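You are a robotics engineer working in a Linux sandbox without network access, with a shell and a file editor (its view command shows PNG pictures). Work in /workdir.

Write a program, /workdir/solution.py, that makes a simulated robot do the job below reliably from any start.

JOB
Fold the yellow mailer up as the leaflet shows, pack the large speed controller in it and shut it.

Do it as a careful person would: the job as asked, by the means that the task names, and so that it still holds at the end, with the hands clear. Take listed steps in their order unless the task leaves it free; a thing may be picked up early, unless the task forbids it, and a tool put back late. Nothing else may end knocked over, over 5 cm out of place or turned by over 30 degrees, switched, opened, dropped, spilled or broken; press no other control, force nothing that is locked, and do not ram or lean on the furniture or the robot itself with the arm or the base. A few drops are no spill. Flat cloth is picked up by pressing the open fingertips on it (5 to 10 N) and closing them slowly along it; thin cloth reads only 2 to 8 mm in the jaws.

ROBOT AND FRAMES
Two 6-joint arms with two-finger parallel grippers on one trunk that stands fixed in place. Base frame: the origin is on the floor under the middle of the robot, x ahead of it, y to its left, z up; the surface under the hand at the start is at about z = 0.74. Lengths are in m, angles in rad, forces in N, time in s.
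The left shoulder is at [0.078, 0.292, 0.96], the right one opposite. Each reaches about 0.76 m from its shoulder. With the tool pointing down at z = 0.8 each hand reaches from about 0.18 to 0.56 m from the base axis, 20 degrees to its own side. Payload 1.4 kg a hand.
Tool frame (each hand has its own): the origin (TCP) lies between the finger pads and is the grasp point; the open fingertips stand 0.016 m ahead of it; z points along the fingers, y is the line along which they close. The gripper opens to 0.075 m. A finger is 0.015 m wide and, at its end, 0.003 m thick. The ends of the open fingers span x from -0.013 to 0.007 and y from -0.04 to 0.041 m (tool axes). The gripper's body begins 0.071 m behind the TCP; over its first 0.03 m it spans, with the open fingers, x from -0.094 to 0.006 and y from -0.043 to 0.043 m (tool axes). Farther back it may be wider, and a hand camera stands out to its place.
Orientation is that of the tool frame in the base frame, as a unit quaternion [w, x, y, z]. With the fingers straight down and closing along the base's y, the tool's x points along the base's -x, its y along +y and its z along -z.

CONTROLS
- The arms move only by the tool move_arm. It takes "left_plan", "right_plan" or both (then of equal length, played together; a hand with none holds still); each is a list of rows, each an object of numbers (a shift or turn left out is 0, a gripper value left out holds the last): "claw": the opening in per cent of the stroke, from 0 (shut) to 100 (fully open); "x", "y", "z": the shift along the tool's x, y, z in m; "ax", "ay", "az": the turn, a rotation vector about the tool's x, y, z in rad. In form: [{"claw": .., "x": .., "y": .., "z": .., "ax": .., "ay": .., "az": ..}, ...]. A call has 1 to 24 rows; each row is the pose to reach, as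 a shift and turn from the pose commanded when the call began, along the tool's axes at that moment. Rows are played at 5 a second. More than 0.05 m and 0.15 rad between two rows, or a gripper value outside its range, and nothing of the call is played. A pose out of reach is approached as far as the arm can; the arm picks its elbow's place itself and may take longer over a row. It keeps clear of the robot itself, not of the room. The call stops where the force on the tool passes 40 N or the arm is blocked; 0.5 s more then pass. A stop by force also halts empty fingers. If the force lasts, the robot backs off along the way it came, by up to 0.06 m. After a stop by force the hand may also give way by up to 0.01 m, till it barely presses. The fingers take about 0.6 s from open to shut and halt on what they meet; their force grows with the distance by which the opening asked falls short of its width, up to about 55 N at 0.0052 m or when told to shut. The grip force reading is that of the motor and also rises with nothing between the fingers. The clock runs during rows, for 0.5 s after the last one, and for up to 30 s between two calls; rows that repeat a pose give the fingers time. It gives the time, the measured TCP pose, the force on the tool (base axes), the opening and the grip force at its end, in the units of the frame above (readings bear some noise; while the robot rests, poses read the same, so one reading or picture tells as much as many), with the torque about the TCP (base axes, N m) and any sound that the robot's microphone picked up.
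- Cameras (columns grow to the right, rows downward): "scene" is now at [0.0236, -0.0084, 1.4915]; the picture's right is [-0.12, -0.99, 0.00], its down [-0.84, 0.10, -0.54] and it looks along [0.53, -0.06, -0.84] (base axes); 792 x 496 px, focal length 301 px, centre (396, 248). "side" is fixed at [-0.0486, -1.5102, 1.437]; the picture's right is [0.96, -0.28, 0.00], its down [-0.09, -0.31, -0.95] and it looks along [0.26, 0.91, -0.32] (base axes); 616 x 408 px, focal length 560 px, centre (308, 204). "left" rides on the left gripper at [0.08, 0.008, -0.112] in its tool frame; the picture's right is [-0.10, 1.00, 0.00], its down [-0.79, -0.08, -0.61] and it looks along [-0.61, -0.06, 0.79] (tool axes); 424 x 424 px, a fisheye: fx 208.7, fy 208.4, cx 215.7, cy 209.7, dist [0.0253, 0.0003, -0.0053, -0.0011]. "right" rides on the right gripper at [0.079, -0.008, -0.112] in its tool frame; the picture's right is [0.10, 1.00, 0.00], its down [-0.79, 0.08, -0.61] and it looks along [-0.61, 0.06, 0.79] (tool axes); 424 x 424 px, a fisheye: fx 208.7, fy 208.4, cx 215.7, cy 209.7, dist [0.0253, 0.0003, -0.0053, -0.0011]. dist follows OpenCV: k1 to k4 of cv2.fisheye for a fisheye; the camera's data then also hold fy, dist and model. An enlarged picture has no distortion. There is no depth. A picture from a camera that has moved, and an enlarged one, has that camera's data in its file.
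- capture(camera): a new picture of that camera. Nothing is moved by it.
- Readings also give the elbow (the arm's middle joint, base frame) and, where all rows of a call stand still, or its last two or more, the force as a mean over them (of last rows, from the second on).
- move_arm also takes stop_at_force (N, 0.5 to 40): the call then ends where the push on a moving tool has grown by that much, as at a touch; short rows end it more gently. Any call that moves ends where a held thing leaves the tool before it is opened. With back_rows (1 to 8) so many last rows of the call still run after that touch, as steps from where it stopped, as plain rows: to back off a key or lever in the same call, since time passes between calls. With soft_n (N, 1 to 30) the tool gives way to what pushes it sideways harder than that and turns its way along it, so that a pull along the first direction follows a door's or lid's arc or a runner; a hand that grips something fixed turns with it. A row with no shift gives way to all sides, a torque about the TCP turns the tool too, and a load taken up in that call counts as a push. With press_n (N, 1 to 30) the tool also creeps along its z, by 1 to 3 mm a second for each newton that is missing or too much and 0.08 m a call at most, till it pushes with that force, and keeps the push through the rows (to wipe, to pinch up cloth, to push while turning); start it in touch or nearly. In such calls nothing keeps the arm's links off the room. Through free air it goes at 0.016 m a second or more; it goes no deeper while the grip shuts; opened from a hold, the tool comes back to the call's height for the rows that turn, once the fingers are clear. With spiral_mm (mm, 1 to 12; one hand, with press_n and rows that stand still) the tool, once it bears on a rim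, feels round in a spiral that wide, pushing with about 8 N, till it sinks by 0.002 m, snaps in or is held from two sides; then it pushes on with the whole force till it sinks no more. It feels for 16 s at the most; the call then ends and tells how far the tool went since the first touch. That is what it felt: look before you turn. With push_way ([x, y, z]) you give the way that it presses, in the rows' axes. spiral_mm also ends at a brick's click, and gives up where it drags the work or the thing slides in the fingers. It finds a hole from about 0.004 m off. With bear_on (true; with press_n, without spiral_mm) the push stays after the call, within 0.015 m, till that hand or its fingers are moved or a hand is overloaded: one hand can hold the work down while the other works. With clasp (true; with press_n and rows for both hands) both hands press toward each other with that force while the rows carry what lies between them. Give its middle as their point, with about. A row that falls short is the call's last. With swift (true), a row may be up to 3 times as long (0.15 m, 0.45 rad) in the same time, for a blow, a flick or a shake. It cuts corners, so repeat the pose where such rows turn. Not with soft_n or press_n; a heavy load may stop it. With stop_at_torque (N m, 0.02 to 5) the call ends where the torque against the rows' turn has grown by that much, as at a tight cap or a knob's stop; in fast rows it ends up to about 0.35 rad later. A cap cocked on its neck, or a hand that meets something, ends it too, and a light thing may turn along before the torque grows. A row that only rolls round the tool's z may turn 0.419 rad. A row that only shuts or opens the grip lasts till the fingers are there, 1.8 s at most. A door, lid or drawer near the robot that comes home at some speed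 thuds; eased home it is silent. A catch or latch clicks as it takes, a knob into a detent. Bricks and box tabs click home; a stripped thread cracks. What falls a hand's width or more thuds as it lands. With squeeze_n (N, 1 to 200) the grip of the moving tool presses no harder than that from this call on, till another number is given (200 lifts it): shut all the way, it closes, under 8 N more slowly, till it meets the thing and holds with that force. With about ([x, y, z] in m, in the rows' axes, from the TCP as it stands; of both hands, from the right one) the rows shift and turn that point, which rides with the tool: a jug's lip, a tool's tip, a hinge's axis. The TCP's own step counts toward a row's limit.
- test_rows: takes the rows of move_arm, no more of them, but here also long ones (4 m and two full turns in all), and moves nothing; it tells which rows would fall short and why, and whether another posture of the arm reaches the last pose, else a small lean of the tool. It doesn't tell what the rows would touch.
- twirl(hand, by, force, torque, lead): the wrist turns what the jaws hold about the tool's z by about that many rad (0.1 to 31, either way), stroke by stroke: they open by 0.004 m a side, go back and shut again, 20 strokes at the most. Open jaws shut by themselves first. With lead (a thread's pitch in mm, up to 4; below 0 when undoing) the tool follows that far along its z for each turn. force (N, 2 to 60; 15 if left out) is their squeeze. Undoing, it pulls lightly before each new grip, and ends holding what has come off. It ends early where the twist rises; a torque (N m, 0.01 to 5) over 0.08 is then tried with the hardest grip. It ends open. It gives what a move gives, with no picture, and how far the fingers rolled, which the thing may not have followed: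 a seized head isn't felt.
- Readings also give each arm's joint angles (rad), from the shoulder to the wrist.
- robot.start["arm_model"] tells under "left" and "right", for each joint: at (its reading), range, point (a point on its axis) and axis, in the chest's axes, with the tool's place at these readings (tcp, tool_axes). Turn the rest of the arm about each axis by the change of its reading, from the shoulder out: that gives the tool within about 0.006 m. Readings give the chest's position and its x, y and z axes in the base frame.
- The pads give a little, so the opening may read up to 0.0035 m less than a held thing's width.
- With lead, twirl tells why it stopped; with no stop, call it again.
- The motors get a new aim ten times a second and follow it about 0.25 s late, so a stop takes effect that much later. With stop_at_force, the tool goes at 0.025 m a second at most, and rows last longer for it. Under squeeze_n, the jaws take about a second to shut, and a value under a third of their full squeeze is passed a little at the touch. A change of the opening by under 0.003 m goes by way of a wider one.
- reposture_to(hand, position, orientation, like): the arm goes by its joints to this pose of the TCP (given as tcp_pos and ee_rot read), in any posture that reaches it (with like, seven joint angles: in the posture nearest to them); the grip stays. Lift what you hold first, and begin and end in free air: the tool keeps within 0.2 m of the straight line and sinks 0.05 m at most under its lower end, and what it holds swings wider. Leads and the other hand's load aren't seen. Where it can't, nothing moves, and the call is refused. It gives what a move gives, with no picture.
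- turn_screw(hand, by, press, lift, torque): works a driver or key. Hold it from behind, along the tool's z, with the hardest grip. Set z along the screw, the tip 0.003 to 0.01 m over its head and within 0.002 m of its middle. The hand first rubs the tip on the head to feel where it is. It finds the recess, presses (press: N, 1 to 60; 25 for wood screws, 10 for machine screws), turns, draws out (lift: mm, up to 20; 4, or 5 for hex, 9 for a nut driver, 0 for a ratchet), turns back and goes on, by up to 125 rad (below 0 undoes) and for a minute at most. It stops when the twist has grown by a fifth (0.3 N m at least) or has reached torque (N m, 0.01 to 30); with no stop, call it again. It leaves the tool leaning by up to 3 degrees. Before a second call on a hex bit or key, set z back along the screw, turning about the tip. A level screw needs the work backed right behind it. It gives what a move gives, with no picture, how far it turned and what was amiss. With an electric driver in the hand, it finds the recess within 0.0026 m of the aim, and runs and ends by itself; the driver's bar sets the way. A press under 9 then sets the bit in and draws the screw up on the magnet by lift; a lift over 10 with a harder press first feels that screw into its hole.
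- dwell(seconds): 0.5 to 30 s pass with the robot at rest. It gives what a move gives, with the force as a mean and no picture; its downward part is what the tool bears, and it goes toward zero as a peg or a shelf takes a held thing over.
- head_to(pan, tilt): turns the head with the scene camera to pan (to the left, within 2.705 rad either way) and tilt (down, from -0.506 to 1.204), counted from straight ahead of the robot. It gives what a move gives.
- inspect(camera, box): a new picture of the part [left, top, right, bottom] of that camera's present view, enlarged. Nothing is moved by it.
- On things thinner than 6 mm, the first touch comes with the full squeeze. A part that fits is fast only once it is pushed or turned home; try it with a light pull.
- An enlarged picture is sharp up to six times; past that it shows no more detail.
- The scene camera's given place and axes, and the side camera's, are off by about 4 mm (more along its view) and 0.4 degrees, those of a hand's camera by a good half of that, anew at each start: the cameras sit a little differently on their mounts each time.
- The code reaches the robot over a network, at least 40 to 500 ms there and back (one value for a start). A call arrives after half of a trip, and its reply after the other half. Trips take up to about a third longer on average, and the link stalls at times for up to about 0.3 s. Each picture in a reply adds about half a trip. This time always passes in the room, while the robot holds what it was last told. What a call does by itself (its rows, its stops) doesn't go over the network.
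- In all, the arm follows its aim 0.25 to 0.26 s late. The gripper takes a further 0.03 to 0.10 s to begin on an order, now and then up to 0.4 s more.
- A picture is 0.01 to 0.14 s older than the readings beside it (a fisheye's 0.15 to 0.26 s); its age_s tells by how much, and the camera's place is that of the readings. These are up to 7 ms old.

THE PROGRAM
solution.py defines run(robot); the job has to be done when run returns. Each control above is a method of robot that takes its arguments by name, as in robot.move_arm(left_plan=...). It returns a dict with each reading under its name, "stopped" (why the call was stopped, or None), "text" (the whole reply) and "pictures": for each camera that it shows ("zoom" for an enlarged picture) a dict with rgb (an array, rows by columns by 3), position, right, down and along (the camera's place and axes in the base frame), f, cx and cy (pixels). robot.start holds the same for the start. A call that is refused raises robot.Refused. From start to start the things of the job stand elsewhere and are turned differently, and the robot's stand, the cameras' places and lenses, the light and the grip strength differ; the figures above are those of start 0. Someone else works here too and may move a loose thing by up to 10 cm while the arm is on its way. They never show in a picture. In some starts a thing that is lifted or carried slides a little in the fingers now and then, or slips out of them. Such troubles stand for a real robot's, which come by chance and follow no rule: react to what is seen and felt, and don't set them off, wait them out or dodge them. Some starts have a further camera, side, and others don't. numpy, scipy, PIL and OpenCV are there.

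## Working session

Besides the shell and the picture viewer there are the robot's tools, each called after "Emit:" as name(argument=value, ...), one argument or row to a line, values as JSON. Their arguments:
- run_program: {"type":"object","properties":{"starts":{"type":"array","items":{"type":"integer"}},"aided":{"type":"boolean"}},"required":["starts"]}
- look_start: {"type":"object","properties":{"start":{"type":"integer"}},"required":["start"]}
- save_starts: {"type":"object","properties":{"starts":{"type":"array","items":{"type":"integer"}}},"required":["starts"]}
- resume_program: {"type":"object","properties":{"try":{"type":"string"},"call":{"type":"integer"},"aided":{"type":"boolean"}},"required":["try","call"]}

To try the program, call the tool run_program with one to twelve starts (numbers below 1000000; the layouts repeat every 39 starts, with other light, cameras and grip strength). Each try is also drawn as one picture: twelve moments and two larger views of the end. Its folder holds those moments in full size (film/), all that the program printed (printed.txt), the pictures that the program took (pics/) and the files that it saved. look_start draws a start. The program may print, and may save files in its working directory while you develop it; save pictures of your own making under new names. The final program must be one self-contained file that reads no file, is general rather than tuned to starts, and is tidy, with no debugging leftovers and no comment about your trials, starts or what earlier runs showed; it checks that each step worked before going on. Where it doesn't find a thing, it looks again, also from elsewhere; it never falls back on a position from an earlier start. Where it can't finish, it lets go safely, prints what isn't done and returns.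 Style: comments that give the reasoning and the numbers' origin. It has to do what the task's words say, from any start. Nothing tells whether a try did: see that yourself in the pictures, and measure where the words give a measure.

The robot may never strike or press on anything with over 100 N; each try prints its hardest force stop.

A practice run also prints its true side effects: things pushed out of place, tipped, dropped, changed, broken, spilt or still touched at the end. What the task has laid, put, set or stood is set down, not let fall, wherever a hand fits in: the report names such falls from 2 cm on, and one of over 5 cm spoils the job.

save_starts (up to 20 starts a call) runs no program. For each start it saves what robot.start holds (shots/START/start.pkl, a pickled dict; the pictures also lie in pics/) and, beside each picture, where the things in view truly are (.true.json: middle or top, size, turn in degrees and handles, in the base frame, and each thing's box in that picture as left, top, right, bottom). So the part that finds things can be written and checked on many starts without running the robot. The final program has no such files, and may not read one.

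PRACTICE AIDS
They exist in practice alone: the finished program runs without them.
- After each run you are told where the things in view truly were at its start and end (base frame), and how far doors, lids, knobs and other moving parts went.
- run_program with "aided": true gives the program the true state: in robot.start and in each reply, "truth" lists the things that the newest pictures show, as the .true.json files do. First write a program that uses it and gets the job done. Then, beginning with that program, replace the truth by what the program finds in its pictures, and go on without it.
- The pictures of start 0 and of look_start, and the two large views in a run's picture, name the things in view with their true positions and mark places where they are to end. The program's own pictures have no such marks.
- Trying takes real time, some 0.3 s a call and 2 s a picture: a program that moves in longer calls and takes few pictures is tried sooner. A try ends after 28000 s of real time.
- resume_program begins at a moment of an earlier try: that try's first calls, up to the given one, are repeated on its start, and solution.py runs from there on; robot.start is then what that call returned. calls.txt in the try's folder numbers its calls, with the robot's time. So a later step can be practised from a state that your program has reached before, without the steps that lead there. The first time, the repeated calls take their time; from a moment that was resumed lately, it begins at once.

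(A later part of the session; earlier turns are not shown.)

```bash
cd /workdir; cat src/50_steps.py src/60_run.py
```

```text
# ---------------------------------------------------------------- folding
#
# Lengths are in mm in the mailer's frame, with x toward the side of the hand that works.
# A crease yields at about 0.2 N m per 100 mm and springs back to about 0.6 of the angle it was
# bent to, so a fold that is to stay at 90 degrees is bent to 150.  The arms give way sideways
# by some 6 mm per newton, so each path names the force that its crease should take.

def polar(hinge, out, radius, angle, off=0):
    """A point of a panel that lay flat toward out and is folded up by angle; off lies outside."""
    return hinge + turn(np.cross(out, Z), angle) @ (radius * out - off * Z)


def inward(out, angle):
    """The way that folds such a panel further."""
    return turn(np.cross(out, Z), angle) @ Z


def back_hinge(angle):
    """Where along its crease the back wall is pushed at this angle."""
    return np.array([np.interp(angle, (90, 125), (48, 25)), 51.5, 1.5])


def back_axes(angle):
    """How the hand that pushes it leans, to keep clear of the lid and within reach."""
    return hand(270, np.interp(angle, (100, 135), (45, 20)), np.interp(angle, (20, 70), (-20, 0)))


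def on_lid(lid, radius, off=0):
    """A point of the lid in front of the backstop, with the lid so many degrees from upright."""
    return polar((-15, 51.5, 54.4), Y, radius, 90 + lid, off)


def tilted(toward_robot, outward):
    """A hand that closes along y, turned about the lid's crease."""
    return turn(X, toward_robot) @ hand(360, outward)


class Folder(Mover):
    """The steps of the leaflet."""

    def pry(self, h, hinge, out, length, bearing, rest=0, top=28, squeeze=15):
        """Raise a panel that no finger fits under.

        One finger stands on the card behind the crease, the other squeezes the panel's cut
        edge, and the hand tips over the first to carry that edge up.
        """
        reach, rise = length * np.cos(np.radians(rest)), length * np.sin(np.radians(rest))
        behind = min(70 - reach - 0.1 * rise, 50)   # leaves the outer finger 5 mm beyond the edge

        def goal(lean, width, gap, force):
            return self.at(h, polar(hinge - behind * out + 4.5 * Z, out, width / 2, lean),
                           turn(np.cross(out, Z), lean) @ hand(bearing), gap, -force * Z)

        def squeezing(lean):
            across = rise + 1.5 + behind * np.sin(np.radians(lean))
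            width = behind * np.cos(np.radians(lean)) + np.sqrt(max(length**2 - across**2, 0))
            return goal(lean, width, 7.5, 22)
        self.press(22, goal(-3, STROKE, STROKE, 0), above=30 + rise, within=1.5)
        self.options = {"squeeze_n": squeeze}
        self.move(20, squeezing(-3))
        self.wait(0.5)
        self.move(25, [squeezing(lean) for lean in np.linspace(0, top, 4)[1:]])
        self.move(60, [goal(top, gap, gap, force) for gap, force in
                       zip(np.linspace(self.arms[h].width, STROKE, 4)[1:], (22, 22, 16))])
        self.options = {"squeeze_n": 200}
        self.lift(h, by=15)
        self.move(80, goal(12, STROKE, STROKE, 0).but((42 + 1.2 * rise) * Z))
        self.park(h)

    def loosen(self, h):
        """Pry up the end of a side wall, so that a finger can get under it later."""
        name = h + " inner"

        def step():
            self.folds[name] = 6
            # Beside the tab: on the side that suits the reach, and keeps the camera off the deck.
            self.pry(h, (140, 25 if self.place.x < 0.345 else -25, 0), X, 53.7, 270)
        self.ensure(f"loosen the {h} wall", lambda: self.folds[name] > 3.5, step, self.see)

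    def loosen_back(self):
        """The same for the back wall, by its ear, since the lid hangs on its own edge."""
        def step():
            self.folds["back"] = 5
            self.pry("left", (96, 51.5, 0), Y, 49, 355, top=26)
        self.ensure("loosen the back wall", lambda: self.folds["back"] > 3.5, step, self.see)

    def crease(self, h, hinge, out, R, aim, downward):
        """Press a wall down toward the floor till it is bent to aim, and let it rise.

        A push that is more downward than square to the wall keeps the mailer from sliding, but
        the finger slips on a wall that slopes the way in which the wrist gives.
        """
        def goal(angle, force):
            return self.at(h, polar(hinge, out, 42, angle, 4), R, self.arms[h].gap,
                           force * unit(inward(out, angle) - downward * Z), finger=out)
        for more, force in ((0, 10), (5, 14), (8, 17), (10, 20), (12, 23), (14, 26)):
            self.move(40, goal(aim + more, force))
            along, up = (self.tips(h, finger=out) - hinge) @ np.column_stack([out, Z])
            radius = np.hypot(up, along)
            if np.degrees(np.arctan2(up, along) + 4 / radius) > aim or radius < 27:
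                break
        self.move(60, goal(aim + more, 0.8 * force))
        self.wait(4)        # the crease goes on setting for a few seconds
        self.move(50, [goal(angle, part * force)
                       for angle, part in ((148, 0.5), (138, 0.15), (120, 0), (105, 0))])

    def see_wall(self, end):
        """Measure the front or back wall; creasing it bends its ears outward."""
        ears = [{f"{h} {end} ear": angle for h in HANDS} for angle in range(-51, 1, 3)]
        self.see(angles(end, 0, 105), ears if self.folds[end] > 70 else [])

    def raise_front(self):
        def pry():
            rest = max(self.folds["front"], 0)
            self.folds["front"] += 15
            self.pry("left", (55, -51.5, 0), -Y, 52.9, 360, rest, 30, 15 if rest < 8 else 11)

        def fold():
            def goal(p, push=(0, 0, 0)):
                return self.at("left", p, R, 45, push, finger=-Y)
            hinge, R, rest = np.array([42, -51.5, 1.5]), hand(360, 30, -5), self.folds["front"]
            self.ready()
            self.press(22, self.at("right", (50, 22, 6), hand(360, 35, -5)))
            self.swing(goal((42, -98, 90)))
            self.move(80, goal((42, -98, min(36, 0.6 * rest))))
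            self.work(40, [goal(polar(hinge, -Y, 42, angle, 3),
                                8 * (angle - rest) / (135 - rest) * inward(-Y, angle + 12))
                           for angle in (90, 105, 120, 135)])
            self.crease("left", hinge, -Y, R, next(aims), 0.1)
            self.folds.update({"front": 88, "left front ear": -16, "right front ear": -16})
            self.move(60, goal((42, -75, 45)))
            self.lift(*HANDS, by=70)
            self.ready()

        def look():
            self.see_wall("front")
        aims = iter((144, 147, 150))
        # From 45 degrees on, a fingertip pushes the wall up instead of jamming on its edge.
        self.ensure("pry up the front wall", lambda: self.folds["front"] > 45, pry, look, 7)
        self.ensure("fold the front wall", lambda: self.folds["front"] > 82, fold, look)

    def behind_back(self, angle, radius=163, moment=200, slide=0):
        """The left fingers under the back wall and the lid, which rise as one."""
        way = inward(Y, angle) + slide * inward(Y, angle + 90)
        return self.at("left", polar(back_hinge(angle), Y, radius, angle, 5), back_axes(angle),
                       push=moment / radius * way)

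    def lift_back(self):
        """Swing the back wall up by the lid, whose length keeps the force small.

        It stays half way, which makes the mailer shorter and leaves room over its front wall.
        """
        def step():
            self.press(16, self.at("right", (30, 5, 6), hand(360, 28, -14)), above=65)
            # In under the tuck flap from its side, behind the wing.
            self.swing(self.at("left", (95, 217, 60), R))
            self.move(60, self.at("left", (85, 217, 9), R), free=True)
            self.settle("left")
            self.move(30, [self.at("left", p, R) for p in ((66, 217, 9), (50, 214, 22))])
            self.folds["back"] = 46
            self.move(70, [self.behind_back(angle) for angle in range(15, 91, 15)])
            self.move(100, [self.behind_back(angle, moment=0) for angle in (75, 60, 45, 38)]
                      + [self.beside(self.behind_back(38), 110 * X)])
            self.lift("right", by=70)
            self.ready()
        R = back_axes(0)
        self.ensure("lift the back wall", lambda: self.folds["back"] > 30, step,
                    lambda: self.see_wall("back"))

    def fold_back(self):
        def step():
            # The lid will sweep over the floor, so the right hand holds its side wall instead.
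            self.press(22, self.at("right", (174, 0, 6.5), hand(360, 38), 67))
            start = goal(min(self.folds["back"] - 8, 60), moment=0)
            self.swing(self.beside(start, 110 * X))
            self.move(100, start, free=True)
            # The finger slides down the lid onto the wall, or the lid's crease would give.
            self.move(60, [goal(60, 163, 100), goal(75), goal(90, 158, 250, 0.5)]
                      + [goal(angle, radius, 300, 1) for angle, radius in
                         ((105, 135), (120, 110), (130, 85), (135, 62), (138, 44))])
            self.crease("left", back_hinge(140), Y, back_axes(140), next(aims), 1)
            self.folds.update({"back": 87, "left back ear": -12, "right back ear": -12})
            self.move(70, [self.at("left", (40, 62, 47), hand(270, 35, 3)),
                           self.at("left", (70, 85, 60), hand(270, 45, 3)),
                           self.at("left", (170, 85, 100), hand(270, 45))])
            self.lift("right")
            self.ready()
        goal = self.behind_back
        aims = iter((140, 143, 145))    # any further, and the lid bears on the front wall
        self.ensure("fold the back wall", lambda: self.folds["back"] > 80, step,
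                    lambda: self.see_wall("back"))

    def poke_ear(self, h, end):
        """Turn an ear in with the shut fingers, low down so that its wall is not pushed over."""
        def axes(angle):
            # These leans keep the hand clear of the lid and the walls all the way round.
            if end == "back":
                knots = (-30, 0, 50, 100)
                table = (386, 388, 388, 365), (50, 48, 42, 34), (-30, -26, -24, -20)
            else:
                knots, table = (0, 50, 100), ((370, 372, 365), (44, 45, 42), (-20, -16, 0))
            return hand(*(np.interp(angle, knots, row) for row in table))

        def goal(angle):
            along, outside = (turn(Z, -sign * angle) @ axis for axis in (X, sign * Y))
            height = np.interp(angle, (-30, 0, 50, 90, 140), (15, 13, 18, 20, 15))
            push = (-outside * np.interp(angle, (-25, 0, 60, 110), (0, 1.6, 1.6, 1.2))
                    - Z * np.interp(angle, (60, 120), (0, 1.2)))
            return self.at(h, (80, sign * 52, height) + 38 * along + 7 * outside, axes(angle),
                           push=push)
        sign, top = (1, 162) if end == "back" else (-1, 146)
        self.swing(self.beside(goal(0), (35, 0, 30)).but(R=goal(-30).R))
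        first = goal(min(-30, self.folds[f"{h} {end} ear"] - 10))
        self.move(80, [self.beside(first, x * X) for x in (35, 3)], free=True)
        self.folds[f"{h} {end} ear"] = 84
        self.move(45, [goal(angle) for angle in np.linspace(-15, top, 11)])
        self.wait(2)
        self.move(70, [self.beside(goal(angle), 0 * X) for angle in np.linspace(top - 15, 75, 4)]
                  + [self.beside(goal(70), 50 * X)])

    def fold_ears(self, h):
        def still_out():
            return [end for end in ("back", "front") if self.folds[f"{h} {end} ear"] < 72]

        def step():
            self.press(14, self.at(OTHER[h], (39, 5, 6), hand(360, 30, -14)), above=65)
            for end in still_out():
                if self.folds[end] < 76:
                    self.square_wall(h, end)
                self.poke_ear(h, end)
            self.lift(OTHER[h], by=70)
            self.ready()

        def look():
            self.see(angles(h + " back ear", -30, 120), angles(h + " front ear", -30, 120))
        self.ensure(f"turn in the {h} ears", lambda: not still_out(), step, look)

    def square_wall(self, h, end):
        """Push the back or front wall upright, till its ears stand on the floor.

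        On a wall that leans out by 7 degrees, they stick up too far to roll a side wall over.
        """
        def goal(angle, off, force=0):
            if end == "back":       # by the wing, which is in the way of the wall itself
                return self.at(h, polar((94, 51.5, 1.5), Y, 105, angle, off), hand(360, 45))
            return self.at(h, polar((62, -51.5, 1.5), -Y, 38, angle, off), hand(360, 40, -22),
                           push=force * Y)
        start = goal(self.folds[end], 25)
        self.swing(self.beside(start, (70, 0, 30)))
        self.move(80, start, free=True)
        self.move(40, goal(98 if end == "back" else 94, 4, 2))     # the lid's crease gives, too
        self.wait(2)
        self.move(100, [goal(85, 25), self.beside(goal(85, 25), (70, 0, 30))])
        self.folds[end] = 86

    def raise_side(self, h):
        """Slip a fingertip under the loosened side wall and swing it up; it stays half way."""
        def goal(p, push=(0, 0, 0)):
            return self.at(h, p, hand(270, 45, -19), 45, push, finger=X)
        hinge = (83.3, -27, 1.5)
        self.swing(goal((207, -27, 40)))
        self.move(60, goal((207, -27, 8)), free=True)
        self.settle(h)
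        self.move(30, [goal((196, -27, 8)), goal((180, -27, 11))])
        self.move(60, [goal(polar(hinge, X, 95, angle, 3), 2 * inward(X, angle))
                       for angle in (15, 30, 45, 60, 75, 85)])
        self.move(80, [goal(polar(hinge, X, 100, 60, 3)), goal(polar(hinge, X, 140, 45, 3))])

    def roll_goal(self, h, angle):
        """The inner finger on the inner wall, when that has turned by angle from flat.

        The ears stop the outer wall at 90 degrees; from there on the two creases of the wall's
        top bend, and the outer finger closes in to keep the outer wall upright.
        """
        if angle <= 90:
            p = polar((83.3, -19, 1.5), X, 87, angle, 2)
        else:
            crease = polar((83.3, -19, 54.5), X, 6.8, 45 + angle / 2)
            p = polar(crease, X, 27, angle, np.interp(angle, (180, 270), (3, 1.5)))
        lean = np.interp(angle, (40, 90), (20, 12))
        to_outer = (np.interp(angle, (180, 215), (102, 85)) - p[0]) / np.cos(np.radians(lean))
        gap = np.interp(angle, (40, 90), (0, 55)) if angle <= 90 else min(55, to_outer)
        push = inward(X, min(angle, 170)) * np.interp(angle, (40, 90, 115, 180, 215),
                                                      (0, 1, 4, 7, 6))
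        if angle > 170:
            push[0] = -np.interp(angle, (170, 225), (1.4, 3))
        return self.at(h, p, hand(270, lean, -20), gap, push, finger=-X)

    def latch(self, h):
        """Pinch the inner wall against the outer, and draw it down till its tab clicks home."""
        def goal(z, gap, down=0, lean=-2):
            return self.at(h, (85, -19, z), hand(270, lean, -20), gap, -down * Z, finger=X)
        self.heard = []
        self.move(30, [goal(24, 36, 2, 4), goal(16, 36, 1)])
        self.move(15, [goal(16, gap) for gap in (31, 26, 22, 18, 15, 13)]
                  + [goal(15, 9, 3), goal(12, 9, 7), goal(8, 9, 10)])
        # A wall that has not latched springs open, and would cling between half-open fingers.
        gap, aside = (30, 0) if "click" in self.heard else (STROKE, 8)
        free = self.at(h, (self.tips(h)[0], -19, 10), hand(270, 0, -20), 15)
        self.move(60, free)
        self.move(20, self.beside(free, aside * X).but(gap=gap))
        self.move(60, self.beside(free, (aside, 0, 75)).but(gap=gap))
        self.move(120, self.beside(free, (130, -20, 100)).but(gap=gap))

    def fold_side(self, h):
        def folds(outer, top, inner):
            return {h + " outer": outer, h + " top": top, h + " inner": inner}

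        def step():
            # With its camera toward the robot, the holding hand is narrow toward the other.
            holder = self.at(OTHER[h], (36, -16, 5.5), hand(270, 12, -18))
            self.swing(self.beside(holder, (120, -10, 90)))
            self.press(20, holder, above=70)
            for end in ("back", "front"):
                if self.folds[end] < 85.5:
                    self.square_wall(h, end)
            if self.folds[h + " outer"] < 25:
                self.raise_side(h)
            if self.folds[h + " top"] + self.folds[h + " inner"] < 60:
                start = self.roll_goal(h, 28)
                self.move(80, [self.beside(start, (40, 0, 10)), start])
                self.work(40, [self.roll_goal(h, angle) for angle in range(45, 211, 15)])
            else:
                # A wall that was rolled and sprang back only needs standing up again.
                path = [self.at(h, (x, -19, z), hand(270, 32, -20), gap, finger=X) for x, z, gap in
                        ((150, 80, 75), (135, 25, 75), (105, 35, 75), (85, 42, 75), (85, 42, 50))]
                self.swing(path[0])
                self.work(40, path[1:] + [self.roll_goal(h, angle) for angle in (195, 210)])
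            self.lift(OTHER[h], by=80)
            self.move(120, self.beside(holder, (130, -10, 100)))
            self.folds.update(folds(89.5, 83, 96))
            self.latch(h)
            self.ready()

        def look():
            self.see([folds(89.5, 86, 93)] + [
                folds(outer, *rest) for outer in range(0, 69, 4)
                for rest in ((0, 6), (20, 20), (40, 35), (54, 45), (45, 65))])
        # Unless its tab holds it, the outer wall springs back to about 50 degrees.
        self.ensure(f"lock the {h} wall", lambda: self.folds[h + " outer"] > 80, step, look)
        # A push on the wall's top drives the tab right down into its slot.
        self.press(15, self.at(h, (78, -12, 58), hand(360, 5, -12)), above=30, within=1.5)
        self.lift(h, by=30)
        self.ready(h)

    def fold_wing(self, h):
        """Sweep a wing round with one finger while the other passes behind the lid; then pinch."""
        def axes(angle):
            return (turn(Z, np.interp(angle, (0, 90), (6, 0)))
                    @ hand(np.interp(angle, (45, 120), (350, 360)), 60))

        def sweep(angle):
            along, outside = (turn(Z, -angle) @ axis for axis in (X, Y))
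            return self.at(h, (72.2, 54, 92) + 33 * along + 5 * outside, axes(angle),
                           np.interp(angle, (0, 90, 135), (38, 49, 38)),
                           -outside * np.interp(angle, (-15, 15, 90), (0, 4, 4.5)), finger=-Y)

        def pinch(gap, force=0, x=50):
            return self.at(h, (x, 57, 92), axes(135), gap, -force * X, finger=Y)

        def step():
            holder = self.at(OTHER[h], (40, -8, 6), hand(360, 22, -16))
            self.swing(self.beside(holder, (80, -40, 80)))
            self.press(22, holder, above=55)
            self.swing(self.beside(sweep(-30), 35 * X))
            self.move(80, self.beside(sweep(-30), 4 * X), free=True)
            self.folds[name] = 93
            self.work(40, [sweep(angle) for angle in range(-15, 136, 15)], 0.5)
            self.move(20, [pinch(28, 2.5), pinch(22, 1.5), pinch(16, 1), pinch(next(gaps))])
            self.wait(2)
            self.move(40, [pinch(30), pinch(45), pinch(55), pinch(55, x=110)])
            self.lift(OTHER[h], by=70)
            self.ready()
        name, gaps = h + " wing", iter((11, 9, 7))
        self.ensure(f"fold the {name}", lambda: self.folds[name] > 85, step,
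                    lambda: self.see(angles(name, -15, 120)))

    def pack(self):
        def is_inside():
            x, y, _ = self.place.to_own(self.controller.origin)
            return abs(x) < 35 and -8 < y < 22      # which leaves the tuck flap its way down

        def step():
            if not self.controller.near(self.place, 90, 180):
                self.clear_controller([], [self.place])
            # At this lean the hand fits between the front wall and the upright lid.
            R = hand(270, 0, -self.pick_controller([30]))
            # Low over the table, over the side wall in front of the wing, and in.
            way = [(150, -55, 30), (145, -55, 80), (0, -55, 80)]
            if not self.controller.near(self.place, 90, 180):
                self.move(90, [self.at("right", p, R) for p in way + [(0, -4, 72)]])
            self.settle("right")
            self.set_controller_down(self.at("right", (0, -4, 13), R))
            self.move(120, [self.at("right", (x, -70, 100), R, 60) for x in (0, 150)])
            self.ready("right")

        def look():
            self.see()
            self.find_controller()
        self.find_controller()
        self.ensure("pack the speed controller", is_inside, step, look, 4)

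    def plant_backstop(self):
        """Stand the left fingers on the table behind the box, which is too light to stay put."""
        stop = self.at("left", (8, 62, 5), hand(270, 50, 1))
        self.swing(self.beside(stop, (170, 20, 60)))
        self.move(100, [self.beside(stop, (20, 20, 20)), stop.but(6 * Z)], free=True)
        self.settle("left")
        self.move(15, [stop.but(push=-force * Z) for force in (0, 6, 12)])

    def clear_backstop(self):
        stop = self.arms["left"].goal
        self.lift("left", by=8)
        self.move(100, [self.beside(stop, (20, 20, 20)), self.beside(stop, (170, 20, 60))])
        self.ready()

    def fold_flap(self):
        """Take the tuck flap between the fingers and turn it forward about its crease.

        It is bent no further than the tuck needs, since its spring is what holds the lid shut.
        """
        def goal(angle, gap, effort=0, radius=7):
            crease = (-15, np.interp(angle, (25, 80), (58, 68)), 154)
            return self.at("right", polar(crease, Y, radius, 90 + angle), tilted(angle, 38), gap,
                           1.5 * effort * (Y - Z))

        def step():
            self.plant_backstop()
            self.swing(self.beside(goal(8, 50), (100, 0, 40)))
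            self.move(80, [self.beside(goal(8, 50), (20, 0, 30)), goal(8, 50)], free=True)
            self.move(60, [goal(8, gap) for gap in (40, 30, 22, 15, 10, 6)])
            self.folds["flap"] = 45
            top = next((angle for angle in (80, 77, 74) if self.reach(goal(angle, 0)) is not None),
                       70)
            self.move(70, [goal(25, 4.5, 0.5)] + [goal(angle, 4.5, 1) for angle in (40, 55, top)])
            self.wait(2)
            self.move(70, [goal(55, 6, 0.5), goal(44, 12)])
            self.grip("right", 25)
            self.move(70, goal(44, 25, radius=75))
            self.move(120, self.beside(goal(44, 25, radius=75), (130, -30, 0)))
            self.clear_backstop()
        self.ensure("fold the tuck flap", lambda: self.folds["flap"] > 33, step,
                    lambda: self.see(angles("lid", -12, 45), angles("flap", 0, 70)))

    def straddle(self, lid, flap, gap=48, inward_force=0, closing_force=0, off=3):
        """The lower fingertip on the flap, and the upper finger over the lid's edge.

        The flap's angle depends on how near to the lid's hinge the fingertip is.  So the hand
        points at that hinge: along its fingers it is four times as stiff as across them.
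        """
        radius = np.interp(flap, (50, 85), (35, 30))    # at first it slips toward the crease
        p = polar(on_lid(lid, 99.6), Y, radius, 90 + lid + flap, off)
        to_hinge = unit(on_lid(0, 0) - p)
        tilt = np.clip(lid + flap - 114, 20, 62)        # the upper finger laps 12 mm over the lid
        return self.at("right", p, tilted(tilt, 24), gap,
                       inward_force * to_hinge + closing_force * np.cross(to_hinge, X), finger=-Y)

    def felt_lid(self):
        """The lid's angle, from where the upper finger lies on it."""
        _, y, z = self.tips("right", finger=Y) - on_lid(0, 0)
        return np.degrees(np.arctan2(-y, z - 2))

    def on_top(self, lid, radius=72, gap=50, tilt=0, down=0):
        """The rear finger on the lid, the other in front of the box."""
        return self.at("right", on_lid(lid, radius, 3), tilted(tilt, 24), gap, -down * Z, finger=Y)

    def tuck(self):
        """Draw the lid down by its flap, and steer the flap's edge inside the front wall."""
        arm = self.arms["right"]
        rest, bent = self.folds["back"] + self.folds["lid"] - 90, self.folds["flap"]
        over = self.beside(self.straddle(rest, bent, off=30), 10 * Z)
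        self.swing(self.beside(over, (130, -30, 10)))
        self.move(100, [over] + [self.straddle(rest, bent, off=off) for off in (22, 9)], free=True)
        self.settle("right")
        self.move(30, [self.straddle(rest + 1, bent + 2),
                       self.straddle(rest + 8, bent + 8, 48, 1.2, 1)])
        # The flap's edge passes the wall's top with the lid at 64 degrees, and is inside it if
        # bent by over 104.  From about there, the upper finger must keep the lid from rising.
        for lid, flap, gap, force in ((14, 64, 46, 2.4), (19, 78, 46, 3), (30, 90, 46, 3.2),
                                      (40, 97, 40, 3.2), (47, 103, 31, 3.2), (57, 106, 29, 3)):
            if flap > 90:       # by now the box has slid against the backstop
                slid = self.place.to_base((self.tips("left")[1] - 61) * Y)
                self.place = Place(*slid[:2], self.place.yaw)
            if flap > bent + 12:
                self.move(30, self.straddle(max(lid, min(1.4 * rest + 14, 58)), flap, gap, force, 1.4))
                if np.linalg.norm(arm.pose()[0] - arm.goal.p) > 16 * MM:
                    raise Failed("the finger slipped on the flap")
        for force in (2.4, 3.6, 5, 7):     # the wings rub on the side walls
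            if self.felt_lid() < 70:
                self.move(30, self.straddle(73, 105, 29, 3, force))
        # Tipping the hand upright takes the lower finger off the flap and out of the way.
        self.move(30, [self.on_top(self.felt_lid(), *stage)
                       for stage in ((80, 27, 45, 2), (77, 33, 20, 2), (72, 50, 0, 3))])

    def seen_lid(self):
        """The lid's angle from upright, if that is over 60 degrees.

        From above, a lid that is ajar hides the gap; so a hand's camera looks across the top.
        """
        self.swing(self.at("left", (135, -15, 45), hand(360, 40), STROKE))
        picture = self.hand_picture("left")
        self.ready("left")
        for lid in range(90, 60, -1):
            far_edge = self.place.to_base([on_lid(lid, r, 1.5) + 87 * X for r in range(70, 96, 5)])
            if is_yellow(picture.sample(picture.project(far_edge)[None])).mean() < 0.5:
                return lid
        return None

    def shut(self):
        def step():
            self.plant_backstop()
            if self.folds["lid"] < 68:
                self.tuck()
            else:               # its flap is in, but it has risen again
                self.swing(self.beside(self.on_top(70), 40 * Z))
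            self.move(30, self.on_top(92, 68, 70, -8, 10))
            self.wait(20)       # so long does the lid's crease go on setting
            self.lift("right", by=40)
            self.move(120, self.beside(self.arms["right"].goal, (130, -30, 10)))
            self.clear_backstop()

        def look():
            lid = self.seen_lid()
            if lid:
                self.folds.update(lid=lid, flap=178 - lid)
                self.see()
                self.folds["lid"] = lid
            else:
                self.folds.update(lid=45, flap=60)
                self.see([{"lid": lid, "flap": flap}
                          for lid in range(-6, 59, 4) for flap in range(30, 100, 8)])
        self.ensure("shut the lid", lambda: self.folds["lid"] > 85, step, look, 4)

    def do_job(self):
        self.survey()
        back, front, rest = self.stations()
        self.lay_out(back, [front, rest])
        self.loosen_back()
        for h in HANDS:
            self.loosen(h)
        self.lift_back()
        self.shift(front)
        self.raise_front()
        self.shift(back)
        self.fold_back()
        self.shift(rest)
        for fold in (self.fold_ears, self.fold_side, self.fold_wing):
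            self.find_controller()
            self.clear_controller([], [self.place])
            for h in ("right", "left"):
                fold(h)
        self.pack()
        self.fold_flap()
        self.shut()
        self.park()


def run(robot):
    folder = Folder(robot)
    try:
        folder.do_job()
        print("The mailer is folded, the speed controller is in it and the lid is shut.")
    except (Failed, robot.Refused) as error:
        print(f"The mailer is not packed and shut: {error}.")
        with suppress(Failed, robot.Refused):
            folder.back_off()
```

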